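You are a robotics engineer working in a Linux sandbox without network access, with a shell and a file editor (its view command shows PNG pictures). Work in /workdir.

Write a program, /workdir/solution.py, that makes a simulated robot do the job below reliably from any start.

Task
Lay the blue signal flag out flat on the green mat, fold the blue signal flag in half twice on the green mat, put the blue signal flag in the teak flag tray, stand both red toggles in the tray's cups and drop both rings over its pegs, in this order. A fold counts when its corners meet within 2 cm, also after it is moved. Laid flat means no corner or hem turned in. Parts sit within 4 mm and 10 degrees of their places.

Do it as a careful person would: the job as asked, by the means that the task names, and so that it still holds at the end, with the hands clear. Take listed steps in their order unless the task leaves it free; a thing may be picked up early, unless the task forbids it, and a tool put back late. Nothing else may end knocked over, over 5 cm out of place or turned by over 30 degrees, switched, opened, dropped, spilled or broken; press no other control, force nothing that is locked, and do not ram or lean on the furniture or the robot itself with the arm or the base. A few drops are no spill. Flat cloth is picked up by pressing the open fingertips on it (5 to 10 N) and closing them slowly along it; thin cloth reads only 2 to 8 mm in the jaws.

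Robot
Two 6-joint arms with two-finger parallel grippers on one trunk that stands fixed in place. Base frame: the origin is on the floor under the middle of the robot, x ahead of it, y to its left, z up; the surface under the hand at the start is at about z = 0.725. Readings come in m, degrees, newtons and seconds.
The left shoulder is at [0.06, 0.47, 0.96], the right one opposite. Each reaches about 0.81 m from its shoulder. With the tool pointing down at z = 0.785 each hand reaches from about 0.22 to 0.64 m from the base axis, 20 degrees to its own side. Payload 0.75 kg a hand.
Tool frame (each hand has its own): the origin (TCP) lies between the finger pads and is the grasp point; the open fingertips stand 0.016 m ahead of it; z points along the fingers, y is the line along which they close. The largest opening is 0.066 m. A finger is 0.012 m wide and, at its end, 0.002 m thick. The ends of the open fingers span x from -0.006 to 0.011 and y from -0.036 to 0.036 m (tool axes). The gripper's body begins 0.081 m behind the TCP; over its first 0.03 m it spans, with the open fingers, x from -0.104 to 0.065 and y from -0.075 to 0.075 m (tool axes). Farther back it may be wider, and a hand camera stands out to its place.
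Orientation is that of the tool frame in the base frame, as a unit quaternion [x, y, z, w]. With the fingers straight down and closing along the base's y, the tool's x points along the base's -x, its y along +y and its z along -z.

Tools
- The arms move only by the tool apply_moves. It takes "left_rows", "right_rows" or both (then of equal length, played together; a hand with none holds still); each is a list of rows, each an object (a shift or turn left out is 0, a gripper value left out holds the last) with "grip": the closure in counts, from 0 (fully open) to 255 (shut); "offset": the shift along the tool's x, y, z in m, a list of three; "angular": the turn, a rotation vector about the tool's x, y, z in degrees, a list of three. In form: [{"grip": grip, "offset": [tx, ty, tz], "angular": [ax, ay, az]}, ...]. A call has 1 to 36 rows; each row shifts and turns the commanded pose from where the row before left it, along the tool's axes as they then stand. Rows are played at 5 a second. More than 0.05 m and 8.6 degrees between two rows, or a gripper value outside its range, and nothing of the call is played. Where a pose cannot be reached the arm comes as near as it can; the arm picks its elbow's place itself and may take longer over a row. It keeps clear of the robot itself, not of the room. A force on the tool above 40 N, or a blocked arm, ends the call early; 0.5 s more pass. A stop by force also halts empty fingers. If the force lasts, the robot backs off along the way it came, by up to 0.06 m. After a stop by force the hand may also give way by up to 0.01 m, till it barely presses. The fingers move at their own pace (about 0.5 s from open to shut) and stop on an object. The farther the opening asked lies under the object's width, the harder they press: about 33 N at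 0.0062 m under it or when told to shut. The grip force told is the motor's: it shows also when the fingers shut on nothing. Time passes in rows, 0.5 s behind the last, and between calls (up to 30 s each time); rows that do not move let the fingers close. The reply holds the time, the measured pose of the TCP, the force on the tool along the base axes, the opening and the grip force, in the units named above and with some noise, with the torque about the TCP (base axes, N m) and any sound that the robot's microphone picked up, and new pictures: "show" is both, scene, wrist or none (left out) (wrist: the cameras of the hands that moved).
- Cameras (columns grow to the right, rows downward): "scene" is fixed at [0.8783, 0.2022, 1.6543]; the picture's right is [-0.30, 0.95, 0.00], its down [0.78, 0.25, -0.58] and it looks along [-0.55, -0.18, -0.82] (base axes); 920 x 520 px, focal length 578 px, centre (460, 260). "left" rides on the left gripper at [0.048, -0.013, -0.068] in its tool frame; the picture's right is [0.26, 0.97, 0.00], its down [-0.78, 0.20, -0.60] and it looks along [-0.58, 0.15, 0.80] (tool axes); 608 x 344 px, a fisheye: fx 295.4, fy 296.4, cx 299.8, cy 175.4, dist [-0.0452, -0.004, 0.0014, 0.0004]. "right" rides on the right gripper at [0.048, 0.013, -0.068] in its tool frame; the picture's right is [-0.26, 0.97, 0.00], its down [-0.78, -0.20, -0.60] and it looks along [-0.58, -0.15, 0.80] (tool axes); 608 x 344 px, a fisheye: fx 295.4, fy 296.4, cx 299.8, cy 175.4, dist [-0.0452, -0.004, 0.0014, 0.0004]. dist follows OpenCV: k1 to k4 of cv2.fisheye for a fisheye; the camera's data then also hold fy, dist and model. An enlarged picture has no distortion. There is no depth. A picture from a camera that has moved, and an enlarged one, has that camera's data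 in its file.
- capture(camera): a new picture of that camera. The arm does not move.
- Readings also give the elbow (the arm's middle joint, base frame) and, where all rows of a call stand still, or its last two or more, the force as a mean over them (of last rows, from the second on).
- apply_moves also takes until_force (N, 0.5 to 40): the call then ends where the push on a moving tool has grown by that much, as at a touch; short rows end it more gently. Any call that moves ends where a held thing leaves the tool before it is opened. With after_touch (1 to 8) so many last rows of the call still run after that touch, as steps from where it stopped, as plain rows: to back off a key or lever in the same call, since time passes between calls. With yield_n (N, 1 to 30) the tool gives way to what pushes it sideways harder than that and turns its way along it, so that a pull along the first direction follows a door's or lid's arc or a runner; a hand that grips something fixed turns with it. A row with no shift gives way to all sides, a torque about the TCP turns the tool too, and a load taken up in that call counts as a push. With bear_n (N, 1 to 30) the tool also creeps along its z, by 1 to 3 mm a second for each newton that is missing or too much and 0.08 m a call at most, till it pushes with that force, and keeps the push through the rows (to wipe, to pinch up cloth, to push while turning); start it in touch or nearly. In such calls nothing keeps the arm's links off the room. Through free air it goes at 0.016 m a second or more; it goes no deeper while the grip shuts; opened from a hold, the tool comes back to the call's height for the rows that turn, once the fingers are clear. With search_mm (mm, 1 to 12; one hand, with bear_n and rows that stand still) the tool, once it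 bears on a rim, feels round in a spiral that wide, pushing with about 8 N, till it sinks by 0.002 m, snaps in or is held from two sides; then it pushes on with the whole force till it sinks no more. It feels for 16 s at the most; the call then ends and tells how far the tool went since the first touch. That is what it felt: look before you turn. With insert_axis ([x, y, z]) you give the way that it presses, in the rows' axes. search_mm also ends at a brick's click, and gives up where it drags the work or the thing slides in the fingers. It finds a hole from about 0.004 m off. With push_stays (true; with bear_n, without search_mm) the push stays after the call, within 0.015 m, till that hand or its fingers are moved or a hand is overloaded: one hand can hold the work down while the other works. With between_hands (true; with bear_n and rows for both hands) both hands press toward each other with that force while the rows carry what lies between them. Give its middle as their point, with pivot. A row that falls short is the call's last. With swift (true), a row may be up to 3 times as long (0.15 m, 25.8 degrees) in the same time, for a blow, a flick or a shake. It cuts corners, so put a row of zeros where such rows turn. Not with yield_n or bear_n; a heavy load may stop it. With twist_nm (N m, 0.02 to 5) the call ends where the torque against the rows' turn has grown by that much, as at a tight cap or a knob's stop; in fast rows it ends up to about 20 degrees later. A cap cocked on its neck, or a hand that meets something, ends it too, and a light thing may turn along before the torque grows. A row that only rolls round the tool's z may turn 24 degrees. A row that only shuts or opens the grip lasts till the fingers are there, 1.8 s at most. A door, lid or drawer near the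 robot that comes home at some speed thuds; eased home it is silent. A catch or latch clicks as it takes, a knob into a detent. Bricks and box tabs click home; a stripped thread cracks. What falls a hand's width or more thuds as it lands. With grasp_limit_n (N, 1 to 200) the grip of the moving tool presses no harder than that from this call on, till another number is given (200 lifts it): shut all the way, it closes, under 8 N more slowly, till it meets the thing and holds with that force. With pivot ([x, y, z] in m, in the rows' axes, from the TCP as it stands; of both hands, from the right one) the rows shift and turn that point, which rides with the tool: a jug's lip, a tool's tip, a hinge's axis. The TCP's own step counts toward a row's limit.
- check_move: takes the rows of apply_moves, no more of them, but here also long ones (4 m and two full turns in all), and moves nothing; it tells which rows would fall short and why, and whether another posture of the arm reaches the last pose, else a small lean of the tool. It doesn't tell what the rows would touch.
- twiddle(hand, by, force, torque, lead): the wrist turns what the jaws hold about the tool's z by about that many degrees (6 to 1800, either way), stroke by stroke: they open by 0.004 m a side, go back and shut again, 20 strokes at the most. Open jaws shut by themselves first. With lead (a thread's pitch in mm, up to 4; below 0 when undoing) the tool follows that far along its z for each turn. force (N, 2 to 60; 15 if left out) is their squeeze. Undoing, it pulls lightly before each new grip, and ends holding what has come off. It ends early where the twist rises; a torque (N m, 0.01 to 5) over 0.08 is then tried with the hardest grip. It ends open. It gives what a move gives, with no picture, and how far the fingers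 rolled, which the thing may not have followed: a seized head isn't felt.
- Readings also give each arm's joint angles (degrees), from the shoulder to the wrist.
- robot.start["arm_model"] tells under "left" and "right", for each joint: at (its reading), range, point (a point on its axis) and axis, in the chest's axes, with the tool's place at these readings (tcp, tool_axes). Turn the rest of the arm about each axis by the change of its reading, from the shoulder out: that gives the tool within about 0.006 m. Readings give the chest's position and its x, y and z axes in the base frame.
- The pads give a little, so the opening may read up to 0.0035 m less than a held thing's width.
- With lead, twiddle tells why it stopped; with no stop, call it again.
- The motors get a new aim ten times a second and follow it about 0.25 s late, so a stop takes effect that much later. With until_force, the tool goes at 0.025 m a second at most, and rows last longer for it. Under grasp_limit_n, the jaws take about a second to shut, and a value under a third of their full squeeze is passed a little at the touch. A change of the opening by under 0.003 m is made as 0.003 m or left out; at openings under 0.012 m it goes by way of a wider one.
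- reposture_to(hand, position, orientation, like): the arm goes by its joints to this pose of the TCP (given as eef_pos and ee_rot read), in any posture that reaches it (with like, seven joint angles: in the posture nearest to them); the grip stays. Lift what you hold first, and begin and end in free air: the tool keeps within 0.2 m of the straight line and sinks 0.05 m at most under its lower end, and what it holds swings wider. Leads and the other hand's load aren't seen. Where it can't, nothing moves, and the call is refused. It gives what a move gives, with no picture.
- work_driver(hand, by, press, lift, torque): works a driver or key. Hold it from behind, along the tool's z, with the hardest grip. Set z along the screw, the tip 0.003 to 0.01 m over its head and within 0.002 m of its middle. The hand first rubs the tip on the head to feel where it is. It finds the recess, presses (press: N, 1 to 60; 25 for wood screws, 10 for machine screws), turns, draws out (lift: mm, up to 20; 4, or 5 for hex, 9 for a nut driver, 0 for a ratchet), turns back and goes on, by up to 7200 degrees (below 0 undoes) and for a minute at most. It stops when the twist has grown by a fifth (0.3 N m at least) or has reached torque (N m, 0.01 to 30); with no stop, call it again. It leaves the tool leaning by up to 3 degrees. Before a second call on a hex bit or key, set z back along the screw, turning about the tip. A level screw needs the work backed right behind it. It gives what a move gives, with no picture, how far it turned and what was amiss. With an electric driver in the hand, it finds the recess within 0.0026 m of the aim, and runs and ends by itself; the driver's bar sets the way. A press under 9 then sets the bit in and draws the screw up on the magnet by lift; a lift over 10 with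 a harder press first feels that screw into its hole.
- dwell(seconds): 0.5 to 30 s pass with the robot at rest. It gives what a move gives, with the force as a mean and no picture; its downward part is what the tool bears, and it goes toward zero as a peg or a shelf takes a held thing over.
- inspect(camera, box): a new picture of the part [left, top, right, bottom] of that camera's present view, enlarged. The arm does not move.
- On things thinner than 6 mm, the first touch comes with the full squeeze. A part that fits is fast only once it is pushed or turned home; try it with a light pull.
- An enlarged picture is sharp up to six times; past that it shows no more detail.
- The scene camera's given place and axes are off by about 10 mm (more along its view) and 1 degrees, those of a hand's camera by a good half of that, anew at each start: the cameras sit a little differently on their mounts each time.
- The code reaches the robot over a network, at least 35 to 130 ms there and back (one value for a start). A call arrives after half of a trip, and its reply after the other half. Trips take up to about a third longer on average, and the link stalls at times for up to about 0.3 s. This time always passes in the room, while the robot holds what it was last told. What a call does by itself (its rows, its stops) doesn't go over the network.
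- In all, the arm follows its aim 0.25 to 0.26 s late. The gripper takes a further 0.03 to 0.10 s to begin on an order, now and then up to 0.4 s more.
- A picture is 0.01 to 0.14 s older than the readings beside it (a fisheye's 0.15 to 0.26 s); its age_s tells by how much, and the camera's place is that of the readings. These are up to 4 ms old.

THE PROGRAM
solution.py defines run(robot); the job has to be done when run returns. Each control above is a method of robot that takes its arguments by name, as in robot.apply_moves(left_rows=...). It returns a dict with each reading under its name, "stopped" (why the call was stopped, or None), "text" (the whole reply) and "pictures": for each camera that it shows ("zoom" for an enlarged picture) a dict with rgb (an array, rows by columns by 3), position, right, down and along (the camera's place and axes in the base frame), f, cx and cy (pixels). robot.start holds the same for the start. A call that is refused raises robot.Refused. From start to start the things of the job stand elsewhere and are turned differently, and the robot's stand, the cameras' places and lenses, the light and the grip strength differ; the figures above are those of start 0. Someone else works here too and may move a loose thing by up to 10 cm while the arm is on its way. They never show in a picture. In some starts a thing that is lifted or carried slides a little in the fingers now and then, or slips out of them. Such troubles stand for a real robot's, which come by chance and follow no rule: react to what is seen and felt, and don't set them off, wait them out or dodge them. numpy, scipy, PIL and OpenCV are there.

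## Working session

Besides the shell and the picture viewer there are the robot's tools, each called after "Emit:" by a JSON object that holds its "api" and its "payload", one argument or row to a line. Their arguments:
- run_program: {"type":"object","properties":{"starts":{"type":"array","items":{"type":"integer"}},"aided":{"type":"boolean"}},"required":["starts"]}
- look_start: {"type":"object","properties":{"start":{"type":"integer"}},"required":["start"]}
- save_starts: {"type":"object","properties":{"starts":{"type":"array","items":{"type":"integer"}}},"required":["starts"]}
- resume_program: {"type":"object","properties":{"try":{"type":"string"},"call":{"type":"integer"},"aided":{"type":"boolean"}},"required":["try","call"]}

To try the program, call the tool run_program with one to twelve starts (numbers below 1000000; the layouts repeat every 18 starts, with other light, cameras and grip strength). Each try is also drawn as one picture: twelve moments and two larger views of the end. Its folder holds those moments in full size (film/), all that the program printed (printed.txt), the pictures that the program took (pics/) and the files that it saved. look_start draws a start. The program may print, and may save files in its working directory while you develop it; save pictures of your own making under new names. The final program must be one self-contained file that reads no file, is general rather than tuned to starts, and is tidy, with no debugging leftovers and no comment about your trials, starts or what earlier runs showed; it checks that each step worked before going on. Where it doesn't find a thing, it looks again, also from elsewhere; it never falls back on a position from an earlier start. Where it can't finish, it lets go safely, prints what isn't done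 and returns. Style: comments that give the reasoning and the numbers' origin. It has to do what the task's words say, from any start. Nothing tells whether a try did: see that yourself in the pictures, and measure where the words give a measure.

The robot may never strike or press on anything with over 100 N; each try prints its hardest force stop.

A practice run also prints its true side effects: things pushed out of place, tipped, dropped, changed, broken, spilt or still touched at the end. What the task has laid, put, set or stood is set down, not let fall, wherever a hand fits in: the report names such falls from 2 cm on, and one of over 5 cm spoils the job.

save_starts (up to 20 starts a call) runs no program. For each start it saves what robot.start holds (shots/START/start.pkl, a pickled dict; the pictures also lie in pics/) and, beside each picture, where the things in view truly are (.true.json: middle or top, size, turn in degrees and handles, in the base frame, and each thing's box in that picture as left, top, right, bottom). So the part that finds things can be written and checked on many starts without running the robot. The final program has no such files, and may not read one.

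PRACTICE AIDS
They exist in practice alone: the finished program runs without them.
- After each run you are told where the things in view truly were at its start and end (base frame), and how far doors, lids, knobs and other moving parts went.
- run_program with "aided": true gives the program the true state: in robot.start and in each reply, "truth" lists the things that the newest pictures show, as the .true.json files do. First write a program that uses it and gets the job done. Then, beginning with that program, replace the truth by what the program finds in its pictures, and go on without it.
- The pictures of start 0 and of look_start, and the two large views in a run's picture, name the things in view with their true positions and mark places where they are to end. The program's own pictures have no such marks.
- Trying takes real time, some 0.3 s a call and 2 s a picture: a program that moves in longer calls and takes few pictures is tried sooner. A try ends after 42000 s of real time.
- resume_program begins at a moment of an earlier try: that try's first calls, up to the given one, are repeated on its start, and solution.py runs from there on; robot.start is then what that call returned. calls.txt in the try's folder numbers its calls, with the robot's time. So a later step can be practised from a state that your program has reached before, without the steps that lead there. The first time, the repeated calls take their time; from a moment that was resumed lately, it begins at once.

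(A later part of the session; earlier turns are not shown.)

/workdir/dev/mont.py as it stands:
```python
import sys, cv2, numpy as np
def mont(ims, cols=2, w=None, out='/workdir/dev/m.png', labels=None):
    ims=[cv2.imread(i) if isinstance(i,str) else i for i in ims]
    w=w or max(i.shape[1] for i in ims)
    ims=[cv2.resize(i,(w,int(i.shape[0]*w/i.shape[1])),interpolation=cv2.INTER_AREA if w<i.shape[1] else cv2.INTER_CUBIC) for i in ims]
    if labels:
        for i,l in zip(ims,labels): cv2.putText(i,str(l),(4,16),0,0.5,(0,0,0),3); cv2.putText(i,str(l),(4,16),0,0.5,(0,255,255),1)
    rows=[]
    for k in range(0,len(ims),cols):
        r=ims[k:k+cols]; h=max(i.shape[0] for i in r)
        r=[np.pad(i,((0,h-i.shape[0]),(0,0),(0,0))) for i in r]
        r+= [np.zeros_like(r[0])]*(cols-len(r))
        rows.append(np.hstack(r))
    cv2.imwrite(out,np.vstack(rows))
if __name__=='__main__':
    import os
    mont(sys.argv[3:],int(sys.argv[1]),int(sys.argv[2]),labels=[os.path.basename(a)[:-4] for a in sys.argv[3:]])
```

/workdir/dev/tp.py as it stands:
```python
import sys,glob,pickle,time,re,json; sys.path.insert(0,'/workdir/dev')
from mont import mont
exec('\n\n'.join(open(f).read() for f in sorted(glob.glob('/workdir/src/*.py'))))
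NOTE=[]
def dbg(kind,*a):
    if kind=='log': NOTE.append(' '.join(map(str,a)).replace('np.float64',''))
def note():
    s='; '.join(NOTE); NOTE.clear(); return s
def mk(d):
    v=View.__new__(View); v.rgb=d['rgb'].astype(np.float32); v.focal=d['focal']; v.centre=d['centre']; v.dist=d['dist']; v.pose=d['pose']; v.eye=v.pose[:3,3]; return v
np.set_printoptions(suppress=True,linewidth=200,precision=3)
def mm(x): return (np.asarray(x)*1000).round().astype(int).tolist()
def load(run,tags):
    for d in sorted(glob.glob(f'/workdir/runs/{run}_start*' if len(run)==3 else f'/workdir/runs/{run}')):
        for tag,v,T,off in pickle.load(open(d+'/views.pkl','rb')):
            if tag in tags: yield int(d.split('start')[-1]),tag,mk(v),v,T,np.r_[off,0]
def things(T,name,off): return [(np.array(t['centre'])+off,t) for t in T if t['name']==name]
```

View /workdir/dev/m.png

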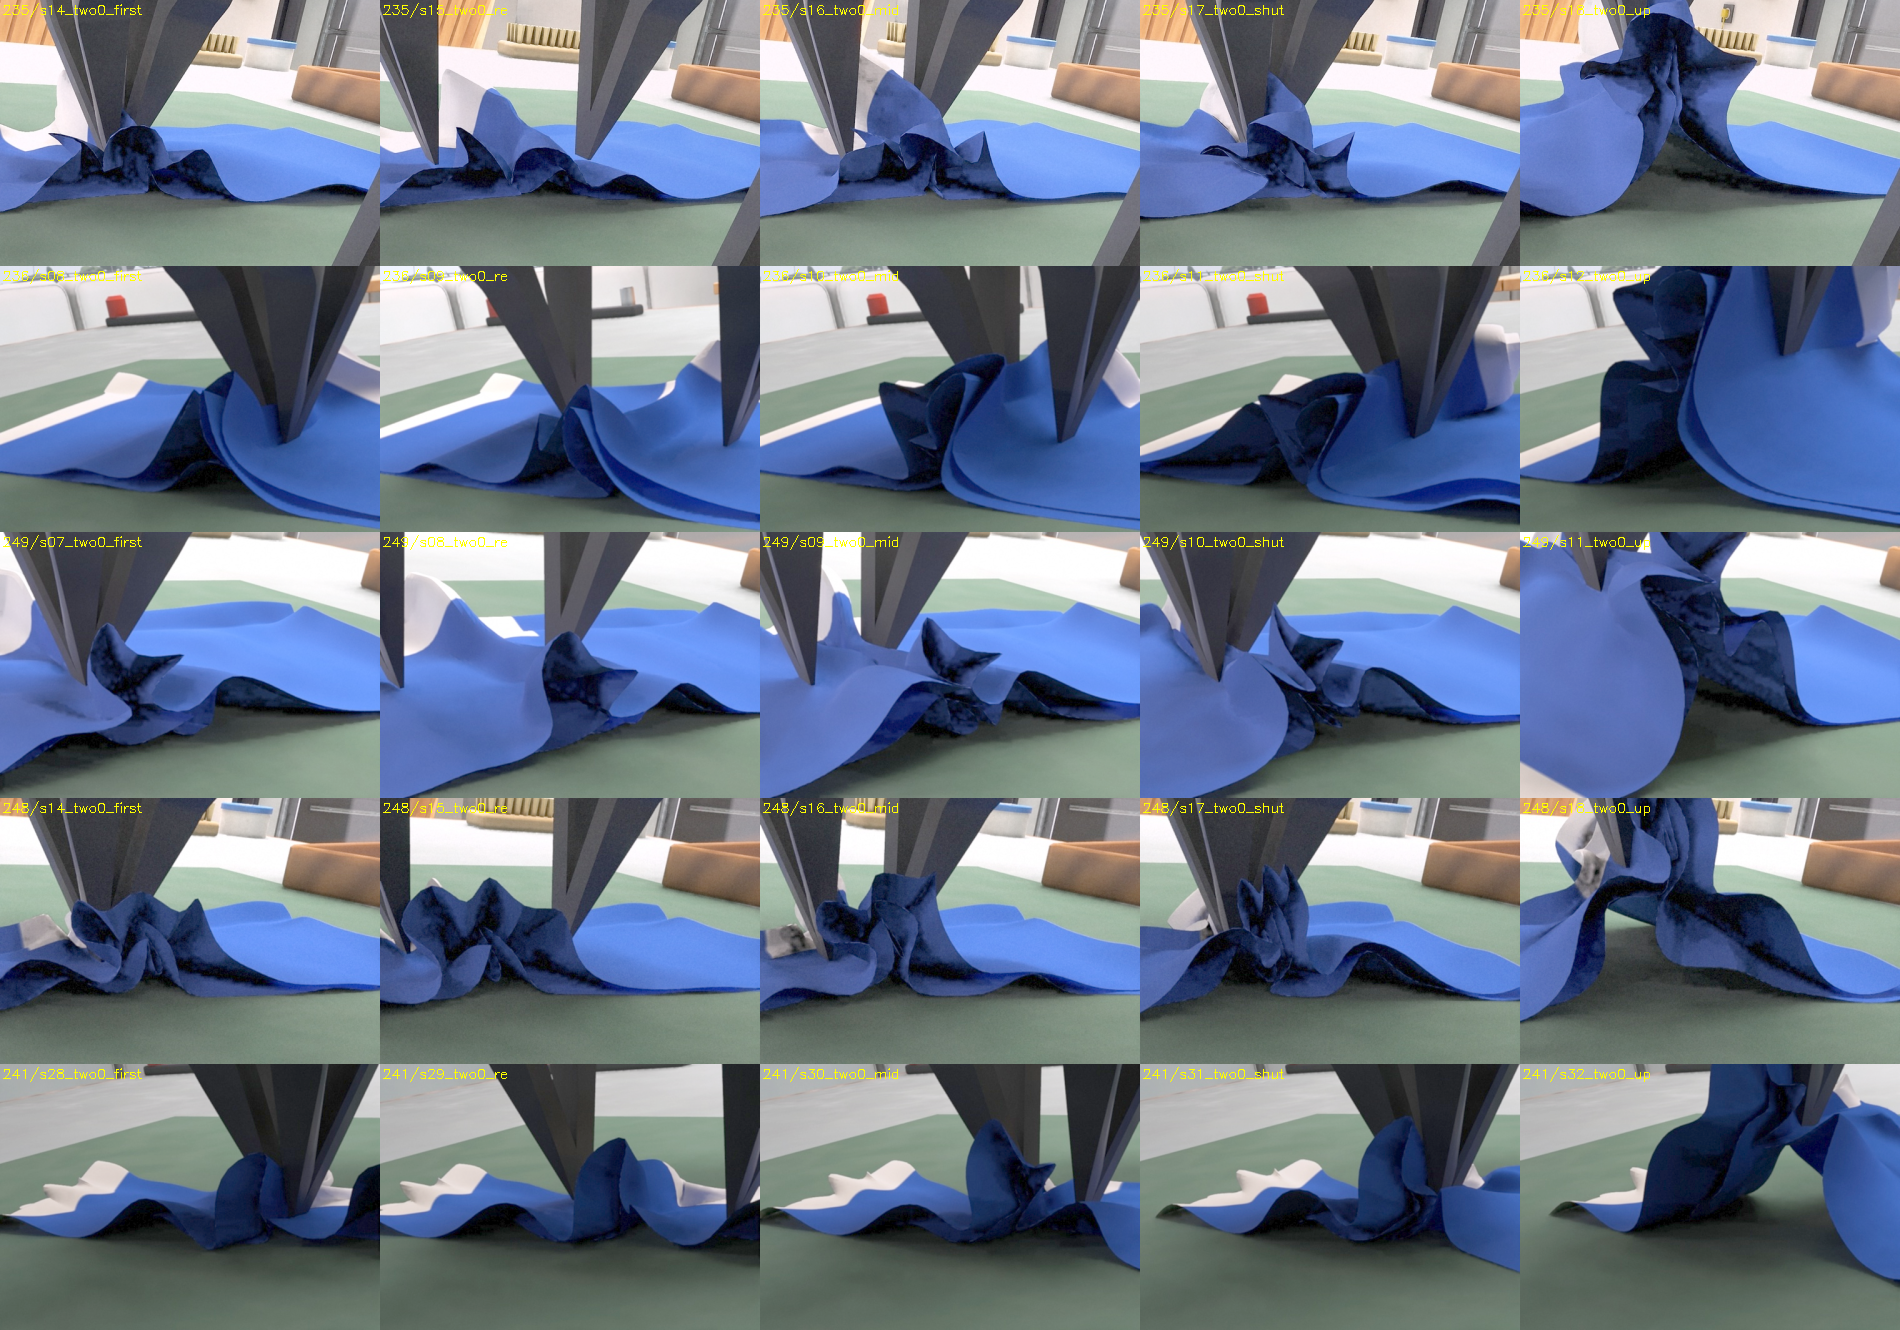

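```bash
cd /workdir; for s in 235 236 237 239 241 243 244 245 246 248 249 251; do echo "$s $(grep -E '^S flat=True' runs/053_start$s/log.txt | head -1 | cut -c1-130) $(grep -c '^S flat' runs/053_start$s/log.txt)"; echo "      $(grep ^PINCH runs/053_start$s/log.txt) | 052: $(grep '^P FOLD1' runs/052_start$s/log.txt | cut -c26-44) | 053: $(grep -m1 '^P ' runs/053_start$s/log.txt | cut -c1-50) | 047: $(grep '^P FOLD1' runs/047_start$s/log.txt | cut -c26-70)"; done; grep -h -E "^Q (FOLD2|STOWED|END)" runs/047_start*/log.txt | cut -c1-120
```

```text
235 S flat=True t34 C [[321,154,0],[322,-215,13],[620,-218,0],[620,151,12]] d03 299 d12 298 MAX 477 open 1.0 top 0.738  2
      PINCH l w2.0 d [118, 119] r w2.0 d [127, 117] | 052: z [-29, 45] [7, 1]  | 053: P now     t54 L short/in/z [-33, 43] [6, 2] R [-4, | 047: z [-7, 5] [3, 11] R [-5, 0] [0, 0] at [441, 1
236 S flat=True t45 C [[277,216,0],[275,-154,11],[575,-155,0],[576,211,12]] d03 299 d12 300 MAX 476 open 0.99 top 0.737  2
      PINCH l w2.3 d [115, 126] r w1.9 d [125, 118] | 052: z [-25, 28] [9, 0]  | 053: P fastlo  t65 L short/in/z [-12, 16] [0, 0] R [4,  | 047: /z [4, 3] [3, 12] R [0, 1] [0, 1] at [450, 21
237 S flat=True t33 C [[264,156,0],[267,-216,11],[566,-208,0],[563,148,12]] d03 299 d12 299 MAX 473 open 0.99 top 0.746  2
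      PINCH l w1.7 d [112, 124] r w2.0 d [125, 116] | 052: z [-11, -5] [0, 0]  | 053: P back8   t53 L short/in/z [-4, 1] [1, 0] R [0, -4 | 047: z [0, 4] [3, 11] R [-1, 3] [0, 0] at [448, 17
239 S flat=True t35 C [[276,151,0],[279,-214,10],[579,-215,0],[575,152,12]] d03 299 d12 300 MAX 475 open 1.0 top 0.74  2
      PINCH l w1.6 d [112, 124] r w1.9 d [124, 113] | 052: z [-7, -3] [1, 0] R | 053: P back1   t56 L short/in/z [-19, 18] [0, 0] R [-10 | 047: z [2, 8] [3, 18] R [3, 1] [0, 1] at [447, 168
241 S flat=True t36 C [[277,216,0],[278,-154,13],[576,-157,0],[573,204,12]] d03 296 d12 298 MAX 478 open 0.99 top 0.748  2
      PINCH l w1.6 d [129, 117] r w1.8 d [122, 117] | 052: z [-3, -2] [1, 0] R | 053: P tilt    t57 L short/in/z [-23, 25] [8, 0] R [-8, | 047: z [9, 4] [2, 15] R [-1, 3] [0, 1] at [462, 20
243 S flat=True t47 C [[273,216,0],[277,-153,14],[576,-152,0],[567,211,17]] d03 295 d12 299 MAX 477 open 1.0 top 0.744  3
      PINCH l w1.6 d [125, 117] r w1.6 d [126, 117] | 052: z [-15, -4] [0, 0]  | 053: P medlo   t66 L short/in/z [-12, 2] [2, 3] R [0, - | 047: z [-2, 8] [2, 12] R [-4, 2] [0, 0] at [450, 2
244 S flat=True t35 C [[277,156,0],[277,-218,11],[576,-216,0],[575,150,11]] d03 298 d12 299 MAX 477 open 1.0 top 0.741  2
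      PINCH l w2.7 d [119, 125] r w1.8 d [125, 115] | 052: z [-4, -2] [1, 0] R | 053: P now     t58 L short/in/z [7, 4] [0, 0] R [-6, -6 | 047: z [0, 1] [2, 12] R [-14, 7] [0, 0] at [441, 1
245 S flat=True t35 C [[279,212,0],[279,-152,11],[579,-154,0],[573,205,11]] d03 294 d12 300 MAX 473 open 0.98 top 0.747  2
      PINCH l w1.9 d [129, 116] r w1.9 d [120, 116] | 052: z [-27, 25] [10, 0] | 053: P fastlo  t55 L short/in/z [-30, 11] [0, 0] R [0,  | 047: z [2, 5] [3, 16] R [-7, 4] [0, 0] at [449, 20
246 S flat=True t34 C [[277,270,0],[270,-104,11],[570,-107,0],[571,254,13]] d03 295 d12 300 MAX 477 open 0.99 top 0.741  2
      PINCH l w1.6 d [131, 117] r w4.7 d [131, 119] | 052: z [-9, -3] [0, 0] R | 053: P back8   t53 L short/in/z [-9, -2] [0, 0] R [-7,  | 047: z [4, 6] [3, 17] R [-1, 3] [0, 1] at [450, 26
248 S flat=True t33 C [[320,123,0],[321,-247,10],[620,-253,0],[620,121,12]] d03 300 d12 299 MAX 481 open 1.0 top 0.737  2
      PINCH l w2.5 d [113, 116] r w1.9 d [116, 104] | 052: z [-3, -6] [1, 0] R | 053: P back1   t53 L short/in/z [-12, 23] [16, 0] R [-1 | 047: z [-2, 2] [2, 12] R [-3, 2] [0, 0] at [442, 1
249 S flat=True t35 C [[274,150,0],[280,-212,12],[578,-218,0],[573,156,13]] d03 299 d12 298 MAX 477 open 1.0 top 0.739  2
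      PINCH l w2.1 d [116, 125] r w1.8 d [120, 117] | 052: z [-24, 43] [1, 2]  | 053: P tilt    t60 L short/in/z [4, 2] [0, 0] R [-4, -7 | 047: z [5, 4] [3, 15] R [-4, 4] [0, 0] at [452, 16
251 S flat=True t32 C [[268,152,0],[274,-217,10],[574,-213,0],[568,152,13]] d03 300 d12 300 MAX 476 open 1.0 top 0.74  2
      PINCH l w2.0 d [115, 121] r w2.0 d [120, 121] | 052: z [-17, 9] [15, 0]  | 053: P medlo   t52 L short/in/z [4, 3] [1, 2] R [1, -6] | 047: z [3, 4] [3, 12] R [-1, 4] [0, 1] at [452, 16
Q FOLD2   t98 MAX 25 H 24 at [500,-30] [[1,1,6],[-11,9,7],[6,-8,1],[2,-2,12]] top 0.771 w65.8 w14.7 
Q STOWED  t183 MAX 16 H 15 at [577,-407] [[2,-4,21],[2,-3,9],[6,2,10],[-9,4,12]] top 0.779 w65.8 w66.0 
Q END     t476 MAX 16 H 15 at [583,-346] [[2,-4,21],[1,-3,9],[6,2,10],[-9,4,12]] top 0.778 w41.8 w65.8 
Q FOLD2   t137 MAX 27 H 26 at [440,97] [[2,-4,5],[-9,14,8],[11,-2,1],[-5,-7,12]] top 0.751 w14.7 w65.9 
Q STOWED  t213 MAX 16 H 15 at [543,-367] [[0,-2,10],[1,7,17],[0,3,8],[0,-8,19]] top 0.763 w65.7 w65.9 
Q FOLD2   t104 MAX 81 H 80 at [436,-19] [[-13,20,6],[-12,17,3],[33,-46,1],[-10,10,14]] top 0.758 w66.1 w14.6 
Q STOWED  t222 MAX 18 H 16 at [495,-422] [[2,6,12],[-4,-2,6],[6,-8,6],[-4,5,15]] top 0.764 w66.1 w65.8 
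Q END     t485 MAX 21 H 19 at [467,-413] [[1,6,12],[-3,-2,9],[6,-11,6],[-4,6,15]] top 0.764 w41.7 w66.1 
Q FOLD2   t115 MAX 20 H 16 at [437,-3] [[-3,3,7],[0,3,6],[9,-6,1],[-6,-1,14]] top 0.756 w65.9 w15.4 
Q STOWED  t163 MAX 20 H 19 at [478,-374] [[-1,3,18],[5,-3,15],[8,-2,15],[-11,2,21]] top 0.762 w65.9 w65.9 
Q FOLD2   t111 MAX 33 H 33 at [442,93] [[6,0,4],[-10,13,7],[11,-12,0],[-6,0,15]] top 0.756 w14.4 w65.6 
Q STOWED  t184 MAX 16 H 15 at [522,-327] [[7,5,15],[-7,0,8],[-1,-5,6],[0,-1,20]] top 0.763 w65.6 w66.0 
Q END     t419 MAX 16 H 15 at [506,-156] [[7,6,15],[-7,1,8],[-1,-5,6],[0,-2,20]] top 0.763 w42.2 w65.6 
Q FOLD2   t108 MAX 27 H 27 at [450,84] [[9,2,4],[-16,10,4],[3,-9,0],[4,-2,11]] top 0.761 w14.4 w65.9 
Q STOWED  t147 MAX 30 H 29 at [507,-325] [[10,5,10],[-19,4,9],[2,-3,6],[8,-6,18]] top 0.773 w65.9 w65.9 
Q END     t422 MAX 30 H 29 at [500,-231] [[10,5,10],[-19,3,9],[2,-3,6],[8,-5,18]] top 0.773 w42.2 w65.6 
Q FOLD2   t107 MAX 152 H 152 at [421,-8] [[-44,34,16],[-44,34,16],[73,-63,11],[15,-6,13]] top 0.76 w66.0 w14.5 
Q STOWED  t215 MAX 29 H 29 at [454,-377] [[-6,4,8],[-13,5,6],[15,-1,6],[4,-9,19]] top 0.765 w66.0 w66.0 
Q END     t476 MAX 35 H 35 at [436,-360] [[-9,6,8],[-16,7,6],[19,-3,6],[6,-9,19]] top 0.764 w42.3 w65.5 
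Q FOLD2   t103 MAX 132 H 132 at [404,110] [[-42,43,8],[-56,8,0],[63,-37,1],[34,-12,13]] top 0.766 w14.4 w65.9 
Q STOWED  t190 MAX 124 H 124 at [463,-280] [[-33,16,23],[-66,9,6],[56,-15,6],[44,-11,17]] top 0.771 w65.9 w65.9 
Q END     t421 MAX 126 H 126 at [452,-212] [[-34,16,23],[-67,9,6],[57,-14,6],[43,-9,17]] top 0.771 w42.2 w65.9 
Q FOLD2   t117 MAX 44 H 43 at [436,83] [[13,-8,3],[-20,20,8],[3,-4,1],[3,-8,14]] top 0.758 w14.8 w66.0 
Q STOWED  t172 MAX 24 H 18 at [481,-300] [[8,0,9],[-4,8,17],[2,2,7],[-6,-10,26]] top 0.768 w66.0 w65.5 
Q FOLD2   t110 MAX 27 H 24 at [478,0] [[-4,2,6],[-4,6,6],[14,-10,1],[-7,0,14]] top 0.77 w65.8 w14.5 
Q STOWED  t191 MAX 20 H 13 at [539,-382] [[4,-4,21],[-2,2,6],[4,-3,10],[-6,5,6]] top 0.771 w65.8 w65.8 
Q END     t448 MAX 20 H 17 at [537,-335] [[6,-5,18],[-2,1,6],[5,-3,9],[-8,5,7]] top 0.772 w42.1 w65.9 
Q FOLD2   t117 MAX 27 H 26 at [440,-8] [[0,5,6],[-9,7,6],[11,-10,1],[-2,-2,12]] top 0.759 w65.8 w15.1 
Q STOWED  t169 MAX 20 H 11 at [499,-441] [[-1,-2,26],[2,-2,10],[4,-2,8],[-5,5,24]] top 0.77 w65.8 w66.0 
Q FOLD2   t107 MAX 22 H 21 at [453,-24] [[9,0,5],[-10,9,5],[1,-9,0],[2,1,13]] top 0.763 w66.1 w15.4 
Q STOWED  t157 MAX 19 H 16 at [532,-479] [[6,1,15],[-2,6,13],[1,-10,7],[-6,4,17]] top 0.777 w66.1 w66.1 
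Q END     t391 MAX 18 H 17 at [515,-391] [[6,1,14],[-1,7,12],[0,-11,7],[-6,4,17]] top 0.776 w42.3 w65.8 
```

```bash
cd /workdir; ls runs/053_start239/pics | head -30; python3 - <<'E'
import cv2,numpy as np
a=cv2.imread('runs/053_start239/s03_sidesl.jpg'); b=cv2.imread('runs/053_start239/s05_sidesl.jpg'); c=cv2.imread('runs/053_start239/s04_sidesr.jpg'); d=cv2.imread('runs/053_start239/s06_sidesr.jpg')
m=np.vstack([np.hstack([a,b]),np.hstack([c,d])]); cv2.imwrite('dev/m.png',cv2.resize(m,None,fx=1.5,fy=1.5,interpolation=cv2.INTER_CUBIC))
E
```

```text
000_left.json
000_left.png
000_right.json
000_right.png
000_scene.json
000_scene.png
002_scene.json
002_scene.png
003_scene.json
003_scene.png
004_right.json
004_right.png
011_scene.json
011_scene.png
012_right.json
012_right.png
014_scene.json
014_scene.png
015_left.json
015_left.png
015_right.json
015_right.png
031_left.json
031_left.png
031_right.json
031_right.png
050_left.json
050_left.png
050_right.json
050_right.png
```

View /workdir/dev/m.png

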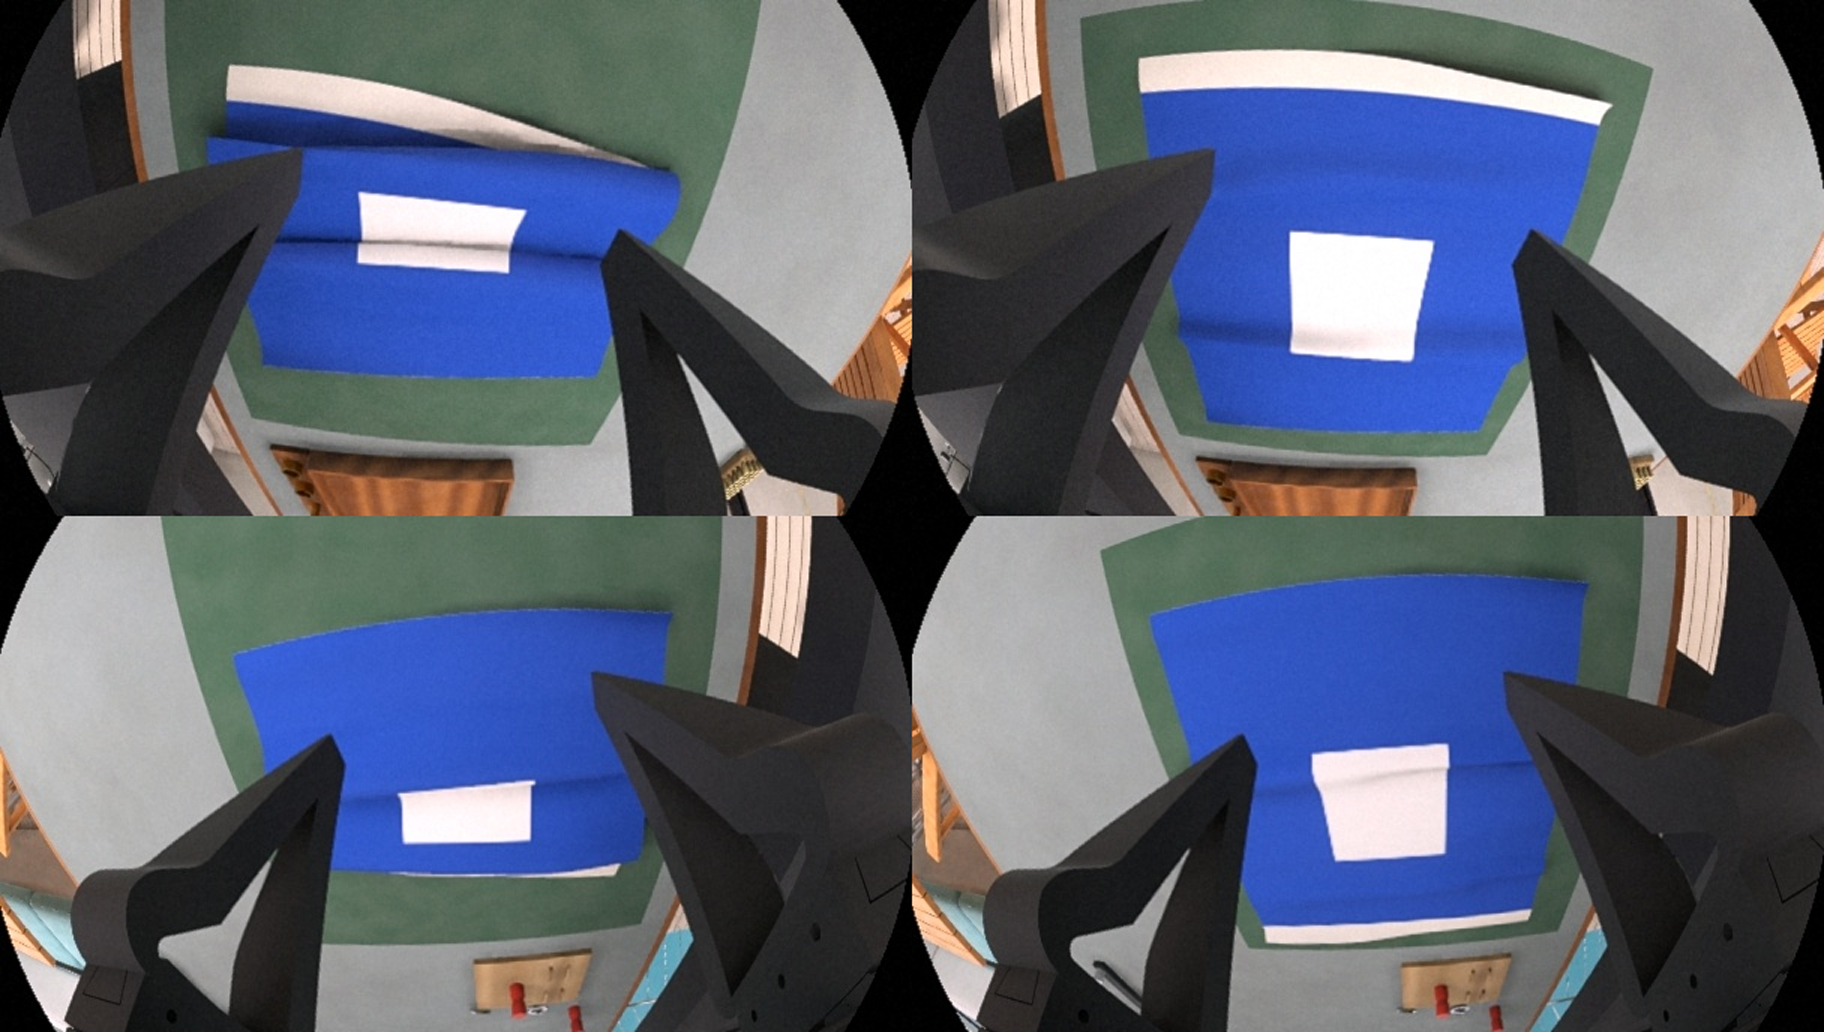

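```bash
cd /workdir; for s in 235 236 237 239 241 243 244 245 246 248 249 251; do awk -v s=$s '/aim2/{pre=""} /^Q re/{re=$5} /^Q pinched/{sp=$5; c=$10} /^TRIAL/{n++; if ($2 ~ /two/) print s, n, $2, "re", re, "span", sp, c, $3}' runs/053_start$s/log.txt; done; diff src_old5/65_fold.py src/65_fold.py; diff src_old5/60_flag.py src/60_flag.py
```

```text
235 2 two0 re 304 span 233 [[-15,124,0],[-12,-108,11],[-7,-109,4],[32,93,3]] 2.2
235 4 two35 re 328 span 275 [[48,152,0],[-37,-106,9],[-35,-110,4],[24,63,1]] 2.5
236 1 two0 re 319 span 249 [[-13,126,0],[5,-118,12],[1,-123,5],[8,114,0]] 2.1
236 3 two35 re 303 span 255 [[9,127,1],[-15,-110,20],[-9,-127,0],[16,109,0]] 2.3
237 2 two35 re 333 span 259 [[-5,124,0],[-1,-122,11],[-6,-130,2],[11,128,0]] 2.2
239 1 two35 re 370 span 298 [[-6,152,0],[-7,-142,10],[-4,-146,3],[18,137,0]] 2.2
241 4 two0 re 264 span 208 [[-11,104,0],[-14,-91,9],[8,-103,4],[17,91,0]] 3.2
243 3 two0 re 278 span 192 [[-9,92,2],[-9,-88,5],[4,-98,5],[14,94,0]] 2.6
244 1 two35 re 360 span 284 [[-3,137,0],[-2,-136,9],[-1,-143,5],[5,141,0]] 2.0
245 4 two0 re 311 span 250 [[-17,131,6],[-17,-98,22],[2,-118,0],[31,85,0]] 3.0
246 3 two0 re 292 span 235 [[3,117,8],[-11,-100,6],[8,-118,4],[1,101,12]] 2.6
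248 2 two0 re 293 span 211 [[3,108,0],[-13,-96,9],[-16,-102,4],[26,91,0]] 2.5
248 4 two35 re 357 span 357 [[-2,183,1],[-11,-174,5],[-9,-174,3],[22,166,0]] 0.0
249 1 two0 re 316 span 244 [[-8,117,0],[2,-120,10],[1,-121,5],[6,123,0]] 2.3
249 3 two35 re 300 span 223 [[-7,110,0],[-6,-106,7],[20,-111,4],[-8,107,0]] 2.3
251 2 two35 re 313 span 225 [[9,114,0],[-4,-105,10],[-8,-110,11],[4,102,5]] 2.3
7c7,10
< FOLD_LINE = 0.33       # where the first fold is laid down: the hands stay clear of the platform
---
> # The near right and far left corners are creased and curl toward the flag's upper side. With the
> # near half laid on top, and then the left half, both curl downward and are pressed flat.
> FOLD_LINE = 0.48       # where the first fold is laid down: the hanging cloth clears the platform
> DOUBLED = 0.117        # the fold's roll takes up some cloth, so the open hems lie only this far from that line
37c40
<     """Double the flat flag, far hem on near hem. Tells whether the hands kept their hold."""
---
>     """Double the flat flag, near hem on far hem. Tells whether the hands kept their hold."""
43c46
<         spot = (near.point + far.point) / 2 + 0.016 * inward + 0.003 * along
---
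>         spot = (near.point + far.point) / 2 + 0.016 * inward + 0.001 * along
53c56
<     height, start = (FLAG[0] - opening) / 2 + 0.03, FOLD_LINE + 0.258
---
>     height, start = (FLAG[0] - opening) / 2 + 0.03, FOLD_LINE - 0.258
57c60
<                              tilted(attitude(-arm.side * 90, 5), -AHEAD, tilt)) for arm in arms}
---
>                              tilted(attitude(-arm.side * 90, 5), AHEAD, tilt)) for arm in arms}
69c72
<     swing(rig, by_arm([hands(FOLD_LINE + 0.03 + way, height, tilt) for way, height, tilt in FIRST_SWING]))
---
>     swing(rig, by_arm([hands(FOLD_LINE - 0.03 - way, height, tilt) for way, height, tilt in FIRST_SWING]))
76c79
<     expected = {rig.left: outline[3], rig.right: outline[2]}
---
>     expected = {rig.left: outline[0], rig.right: outline[1]}
90c93
<     aim = spot = (left + right) / 2 - 0.06 * heading(yaw) + 0.001 * LEFT
---
>     aim = spot = (left + right) / 2 + 0.06 * heading(yaw) + 0.001 * LEFT
103c106
<     pinch(rig, {arm: goal}, force, opening)
---
>     pinch(rig, {arm: goal}, force, opening, slowly=True)
114c117
<     end = np.array([mat.place[0] - 0.05, -0.05 if arm is rig.left else -0.15, TABLE])
---
>     end = np.array([mat.place[0] - 0.03, -0.05 if arm is rig.left else -0.15, TABLE])
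141,142c144
<     # The roll of the fold takes up some cloth, so the open hems lie 117 mm beyond the fingers.
<     outline = corners_from([at([FOLD_LINE + 0.049, place[1]] + way[:2] * [0.068, FLAG[1] / 2], TABLE)
---
>     outline = corners_from([at([FOLD_LINE - DOUBLED + 0.068, place[1]] + way[:2] * [0.068, FLAG[1] / 2], TABLE)
144c146
<     arm = rig.right if mat.place[1] < 0.02 else rig.left
---
>     arm = rig.right if place[1] < 0 else rig.left
152c154
<                 join_corners(rig, arm, cloth, heading(50), TABLE, anyway=True)
---
>                 join_corners(rig, arm, cloth, heading(130), TABLE, anyway=True)
157c159
<             spread(rig, survey, [FOLD_LINE - 0.019, place[1]], 0.08)
---
>             spread(rig, survey, [FOLD_LINE - DOUBLED, place[1]], 0.055)
240c242
<             tips = np.vstack([tips, tips[np.argmax(tips @ np.cross(UP, way))] - 0.01 * AHEAD])
---
>             tips = np.vstack([tips, tips[np.argmin(tips @ np.cross(UP, way))] + 0.01 * AHEAD])
287c289
<             return join_corners(rig, arm, cloth, heading(tray.yaw + 50), TABLE + Tray.FLOOR)
---
>             return join_corners(rig, arm, cloth, heading(tray.yaw + 130), TABLE + Tray.FLOOR)
12,13c12,14
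<     # Both hands reach best near the robot's middle line.
<     middle = min(np.clip(0.0, mat.place[1] - room, mat.place[1] + room), clutter - FLAG[1] / 2)
---
>     # Both hands reach best near the robot's middle line, but one of them has to reach the flag's middle.
>     best = 0.03 if mat.place[1] > 0.02 else -0.03
>     middle = min(np.clip(best, mat.place[1] - room, mat.place[1] + room), clutter - FLAG[1] / 2)
```

```bash
cd /workdir; for s in 235 236 237 239 241 243 244 246 248 249 251; do echo "== $s"; grep -E "^Q (FOLD2|SQ|STOWED|seen)|   tips|squeeze|GIVE" runs/047_start$s/log.txt | grep -v "^Q seen" | sed 's/ top 0.*//; s/near off.*true/true/; s/, /,/g' | cut -c1-150; done
```

```text
== 235
Q FOLD2   t98 MAX 25 H 24 at [500,-30] [[1,1,6],[-11,9,7],[6,-8,1],[2,-2,12]]
   tips [[-10,9],[6,1],[5,-11]] spread 26 way 33 true [[1,1],[-11,9],[6,-8],[2,-2]]
   squeeze 38 out 33 yaw 50 lean 12
Q SQ      t118 MAX 17 H 17 at [513,-22] [[4,-2,10],[-2,5,0],[6,-5,3],[-9,2,3]]
   tips [[-4,8],[6,-1],[5,-7]] spread 17 way 36 true [[4,-2],[-2,5],[6,-5],[-9,2]]
   squeeze 26 out 36 yaw 31 lean 16
Q SQ      t132 MAX 13 H 13 at [524,-16] [[1,-1,14],[-1,3,3],[6,-2,2],[-7,0,4]]
   tips [[-2,8],[5,1],[2,-5]] spread 13 way 36 true [[1,-1],[-1,3],[6,-2],[-7,0]]
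   squeeze 26 out 36 yaw 14 lean 22
Q SQ      t149 MAX 16 H 13 at [533,-16] [[-1,0,15],[2,-1,3],[5,3,1],[-7,-1,5]]
   tips [[-4,6],[4,2]] spread 9 way 36 true [[-1,0],[2,-1],[5,3],[-7,-1]]
   tips [[-2,11],[7,-1]] spread 15 way 29 true [[2,-4],[2,-3],[6,2],[-9,4]]
Q STOWED  t183 MAX 16 H 15 at [577,-407] [[2,-4,21],[2,-3,9],[6,2,10],[-9,4,12]]
== 236
Q FOLD2   t137 MAX 27 H 26 at [440,97] [[2,-4,5],[-9,14,8],[11,-2,1],[-5,-7,12]]
   tips [[-10,13],[12,-1]] spread 26 way 45 true [[2,-4],[-9,14],[11,-2],[-5,-7]]
   squeeze 41 out 45 yaw -113 lean 10
Q SQ      t161 MAX 21 H 17 at [445,121] [[0,-4,2],[2,9,9],[4,1,1],[-6,-6,18]]
   tips [[2,8],[5,2]] spread 6 way 43 true [[0,-4],[2,9],[4,1],[-6,-6]]
   tips [[7,11],[3,-5]] spread 17 way 32 true [[1,-5],[3,8],[4,5],[-8,-9]]
   squeeze 26 out 32 yaw -15 lean 10
Q SQ      t210 MAX 16 H 15 at [543,-367] [[0,-2,10],[1,7,17],[0,3,8],[0,-8,19]]
   tips [[5,10],[1,-2],[6,-6]] spread 16 way 34 true [[0,-2],[1,7],[0,3],[0,-8]]
Q STOWED  t213 MAX 16 H 15 at [543,-367] [[0,-2,10],[1,7,17],[0,3,8],[0,-8,19]]
== 237
Q FOLD2   t104 MAX 81 H 80 at [436,-19] [[-13,20,6],[-12,17,3],[33,-46,1],[-10,10,14]]
   tips [[-12,23],[-8,17],[33,-46]] spread 82 way 40 true [[-13,20],[-12,17],[33,-46],[-10,10]]
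   squeeze 66 out 40 yaw 39 lean 10
Q SQ      t123 MAX 36 H 34 at [463,-9] [[-3,9,4],[-4,5,2],[12,-22,1],[-5,7,14]]
   tips [[-1,12],[11,-22]] spread 36 way 26 true [[-3,9],[-4,5],[12,-22],[-5,7]]
   squeeze 42 out 26 yaw 19 lean 12
Q SQ      t140 MAX 47 H 25 at [478,-9] [[-2,5,37],[1,3,4],[12,-9,1],[-11,1,41]]
   tips [[0,14],[10,-12]] spread 29 way 23 true [[-1,7],[-2,0],[10,-13],[-8,7]]
   squeeze 35 out 23 yaw 20 lean 16
Q SQ      t157 MAX 43 H 21 at [498,-2] [[-3,4,37],[-1,0,2],[11,-7,0],[-7,4,37]]
   tips [[-2,12],[7,-13]] spread 26 way 22 true [[-1,6],[-4,-2],[10,-14],[-6,9]]
   squeeze 32 out 22 yaw 20 lean 22
Q SQ      t174 MAX 24 H 23 at [516,14] [[-1,4,0],[-5,-1,5],[9,-12,0],[-3,8,7]]
   tips [[0,11],[5,-12]] spread 23 way 19 true [[-1,4],[-5,-1],[9,-12],[-3,8]]
   WOULD GIVE UP 23
   tips [[1,9],[8,-12]] spread 23 way 18 true [[-1,8],[-4,0],[10,-13],[-4,6]]
   squeeze 29 out 18 yaw 20 lean 10
Q SQ      t220 MAX 37 H 14 at [493,-427] [[-1,2,42],[-1,1,6],[8,-4,6],[-5,2,39]]
   tips [[1,6]] spread 0 way 24 true [[2,6],[-4,-2],[6,-8],[-4,5]]
Q STOWED  t222 MAX 18 H 16 at [495,-422] [[2,6,12],[-4,-2,6],[6,-8,6],[-4,5,15]]
== 239
Q FOLD2   t115 MAX 20 H 16 at [437,-3] [[-3,3,7],[0,3,6],[9,-6,1],[-6,-1,14]]
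   tips [[0,3],[7,-7]] spread 13 way 39 true [[-3,3],[0,3],[9,-6],[-6,-1]]
   squeeze 26 out 39 yaw 57 lean 10
Q SQ      t132 MAX 14 H 13 at [443,5] [[0,3,5],[3,0,3],[4,-4,1],[-8,0,8]]
   tips [[-2,2],[2,-1],[2,-5]] spread 9 way 42 true [[0,3],[3,0],[4,-4],[-8,0]]
   tips [[1,6],[9,0]] spread 10 way 43 true [[-1,3],[5,-3],[8,-2],[-11,2]]
Q STOWED  t163 MAX 20 H 19 at [478,-374] [[-1,3,18],[5,-3,15],[8,-2,15],[-11,2,21]]
== 241
Q FOLD2   t111 MAX 33 H 33 at [442,93] [[6,0,4],[-10,13,7],[11,-12,0],[-6,0,15]]
   tips [[-11,12],[5,0],[11,-12]] spread 32 way 37 true [[6,0],[-10,13],[11,-12],[-6,0]]
   squeeze 46 out 37 yaw -126 lean 10
Q SQ      t136 MAX 16 H 16 at [453,117] [[5,2,8],[-7,5,3],[3,-7,2],[-2,0,11]]
   tips [[-8,6],[4,1]] spread 13 way 48 true [[5,2],[-7,5],[3,-7],[-2,0]]
   squeeze 26 out 48 yaw -113 lean 10
Q SQ      t150 MAX 13 H 13 at [462,135] [[4,4,8],[-5,4,3],[1,-7,2],[1,1,12]]
   tips [[-6,3],[3,2]] spread 9 way 46 true [[4,4],[-5,4],[1,-7],[1,1]]
   tips [[-13,-5],[4,5]] spread 20 way 63 true [[7,5],[-7,0],[-1,-5],[0,-1]]
Q STOWED  t184 MAX 16 H 15 at [522,-327] [[7,5,15],[-7,0,8],[-1,-5,6],[0,-1,20]]
== 243
Q FOLD2   t108 MAX 27 H 27 at [450,84] [[9,2,4],[-16,10,4],[3,-9,0],[4,-2,11]]
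   tips [[10,1]] spread 0 way 31 true [[9,2],[-16,10],[3,-9],[4,-2]]
   tips [[10,5]] spread 0 way 51 true [[10,5],[-19,4],[2,-3],[8,-6]]
Q STOWED  t147 MAX 30 H 29 at [507,-325] [[10,5,10],[-19,4,9],[2,-3,6],[8,-6,18]]
== 244
Q FOLD2   t107 MAX 152 H 152 at [421,-8] [[-44,34,16],[-44,34,16],[73,-63,11],[15,-6,13]]
   tips [[14,1],[76,-61]] spread 87 way 46 true [[-44,34],[-44,34],[73,-63],[15,-6]]
   squeeze 66 out 46 yaw 49 lean 10
Q SQ      t128 MAX 92 H 90 at [458,7] [[-21,30,17],[-24,29,17],[32,-42,1],[12,-16,3]]
   tips [[-20,40],[11,-17]] spread 64 way 44 true [[-21,30],[-24,29],[32,-42],[12,-16]]
   squeeze 66 out 44 yaw 29 lean 20
Q SQ      t144 MAX 90 H 90 at [471,45] [[-27,24,1],[-31,26,0],[39,-32,1],[18,-18,5]]
   tips [[-29,22],[16,-18],[22,-23],[35,-32]] spread 83 way 48 true [[-27,24],[-31,26],[39,-32],[18,-18]]
   squeeze 66 out 48 yaw 50 lean 26
Q SQ      t162 MAX 37 H 37 at [493,61] [[-7,7,4],[-13,11,1],[19,-8,0],[0,-10,8]]
   tips [[-8,7]] spread 0 way 62 true [[-7,7],[-13,11],[19,-8],[0,-10]]
   tips [[-11,8],[24,-10]] spread 40 way 54 true [[-12,8],[-11,10],[25,-9],[-3,-10]]
   squeeze 46 out 54 yaw 62 lean 10
Q SQ      t213 MAX 29 H 29 at [454,-377] [[-6,4,8],[-13,5,6],[15,-1,6],[4,-9,19]]
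   tips [[13,-3]] spread 0 way 40 true [[-6,4],[-13,5],[15,-1],[4,-9]]
Q STOWED  t215 MAX 29 H 29 at [454,-377] [[-6,4,8],[-13,5,6],[15,-1,6],[4,-9,19]]
== 246
Q FOLD2   t117 MAX 44 H 43 at [436,83] [[13,-8,3],[-20,20,8],[3,-4,1],[3,-8,14]]
   tips [[-22,19],[13,-9]] spread 45 way 45 true [[13,-8],[-20,20],[3,-4],[3,-8]]
   squeeze 59 out 45 yaw -122 lean 10
Q SQ      t140 MAX 23 H 16 at [443,109] [[6,2,2],[-2,8,11],[1,-2,2],[-5,-8,20]]
   tips [[-5,7],[6,2]] spread 13 way 41 true [[6,2],[-2,8],[1,-2],[-4,-8]]
   tips [[2,13],[12,1]] spread 16 way 40 true [[8,0],[-4,8],[2,2],[-6,-10]]
Q STOWED  t172 MAX 24 H 18 at [481,-300] [[8,0,9],[-4,8,17],[2,2,7],[-6,-10,26]]
== 248
Q FOLD2   t110 MAX 27 H 24 at [478,0] [[-4,2,6],[-4,6,6],[14,-10,1],[-7,0,14]]
   tips [[-3,7],[13,-10]] spread 23 way 42 true [[-4,2],[-4,6],[14,-10],[-7,0]]
   squeeze 37 out 42 yaw 56 lean 14
Q SQ      t129 MAX 18 H 17 at [493,10] [[-1,-3,14],[-2,6,3],[8,-8,1],[-4,4,7]]
   tips [[-3,6],[3,0],[7,-8]] spread 16 way 46 true [[-1,-3],[-2,6],[8,-8],[-4,4]]
   squeeze 26 out 46 yaw 36 lean 20
Q SQ      t143 MAX 17 H 12 at [506,18] [[1,-5,13],[-3,6,0],[4,-2,6],[-2,2,3]]
   tips [[-5,4],[6,-1]] spread 12 way 47 true [[1,-5],[-3,6],[4,-2],[-2,2]]
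   tips [[-7,5],[-4,2],[13,-5]] spread 23 way 57 true [[9,-9],[-7,5],[7,-3],[-10,8]]
   squeeze 29 out 57 yaw 63 lean 10
Q SQ      t189 MAX 20 H 13 at [539,-382] [[4,-4,21],[-2,2,6],[4,-3,10],[-6,5,6]]
   tips [[-4,-2],[8,0]] spread 13 way 61 true [[4,-4],[-2,2],[4,-3],[-6,5]]
Q STOWED  t191 MAX 20 H 13 at [539,-382] [[4,-4,21],[-2,2,6],[4,-3,10],[-6,5,6]]
== 249
Q FOLD2   t117 MAX 27 H 26 at [440,-8] [[0,5,6],[-9,7,6],[11,-10,1],[-2,-2,12]]
   tips [[2,5],[11,-12]] spread 19 way 36 true [[0,5],[-9,7],[11,-10],[-2,-2]]
   squeeze 31 out 36 yaw 48 lean 10
Q SQ      t136 MAX 17 H 10 at [445,-5] [[-1,-1,16],[0,2,0],[5,-2,1],[-4,3,14]]
   tips [[-2,5],[-2,5],[3,2],[4,-4]] spread 11 way 45 true [[-1,-1],[0,2],[5,-2],[-4,3]]
   tips [[0,10],[4,4],[-1,-3]] spread 12 way 29 true [[-1,-2],[2,-2],[4,-2],[-5,5]]
Q STOWED  t169 MAX 20 H 11 at [499,-441] [[-1,-2,26],[2,-2,10],[4,-2,8],[-5,5,24]]
== 251
Q FOLD2   t107 MAX 22 H 21 at [453,-24] [[9,0,5],[-10,9,5],[1,-9,0],[2,1,13]]
   tips [[7,5],[11,-1]] spread 6 way 29 true [[9,0],[-10,9],[1,-9],[2,1]]
   squeeze 26 out 29 yaw 67 lean 10
Q SQ      t125 MAX 20 H 19 at [463,-22] [[5,1,8],[-3,6,7],[6,-11,1],[-6,3,9]]
   tips [[-2,7],[8,1]] spread 11 way 36 true [[5,1],[-3,6],[6,-11],[-6,3]]
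   tips [[6,1]] spread 0 way 7 true [[6,1],[-2,6],[1,-10],[-6,4]]
Q STOWED  t157 MAX 19 H 16 at [532,-479] [[6,1,15],[-2,6,13],[1,-10,7],[-6,4,17]]
```

```bash
cd /workdir; sed -n 12,40p dev/tp.py; python3 dev/mont.py 4 480 runs/047_start243/s*tips?.jpg runs/047_start251/s*tips?.jpg runs/047_start246/s*tips?.jpg; ls runs/047_start243/s*tips*
```

```text
def mm(x): return (np.asarray(x)*1000).round().astype(int).tolist()
def load(run,tags):
    for d in sorted(glob.glob(f'/workdir/runs/{run}_start*' if len(run)==3 else f'/workdir/runs/{run}')):
        for tag,v,T,off in pickle.load(open(d+'/views.pkl','rb')):
            if tag in tags: yield int(d.split('start')[-1]),tag,mk(v),v,T,np.r_[off,0]
def things(T,name,off): return [(np.array(t['centre'])+off,t) for t in T if t['name']==name]
runs/047_start243/s10_tipsl.jpg
runs/047_start243/s11_tipsl.jpg
runs/047_start243/s16_tipsr.jpg
runs/047_start243/s17_tipsr.jpg
```

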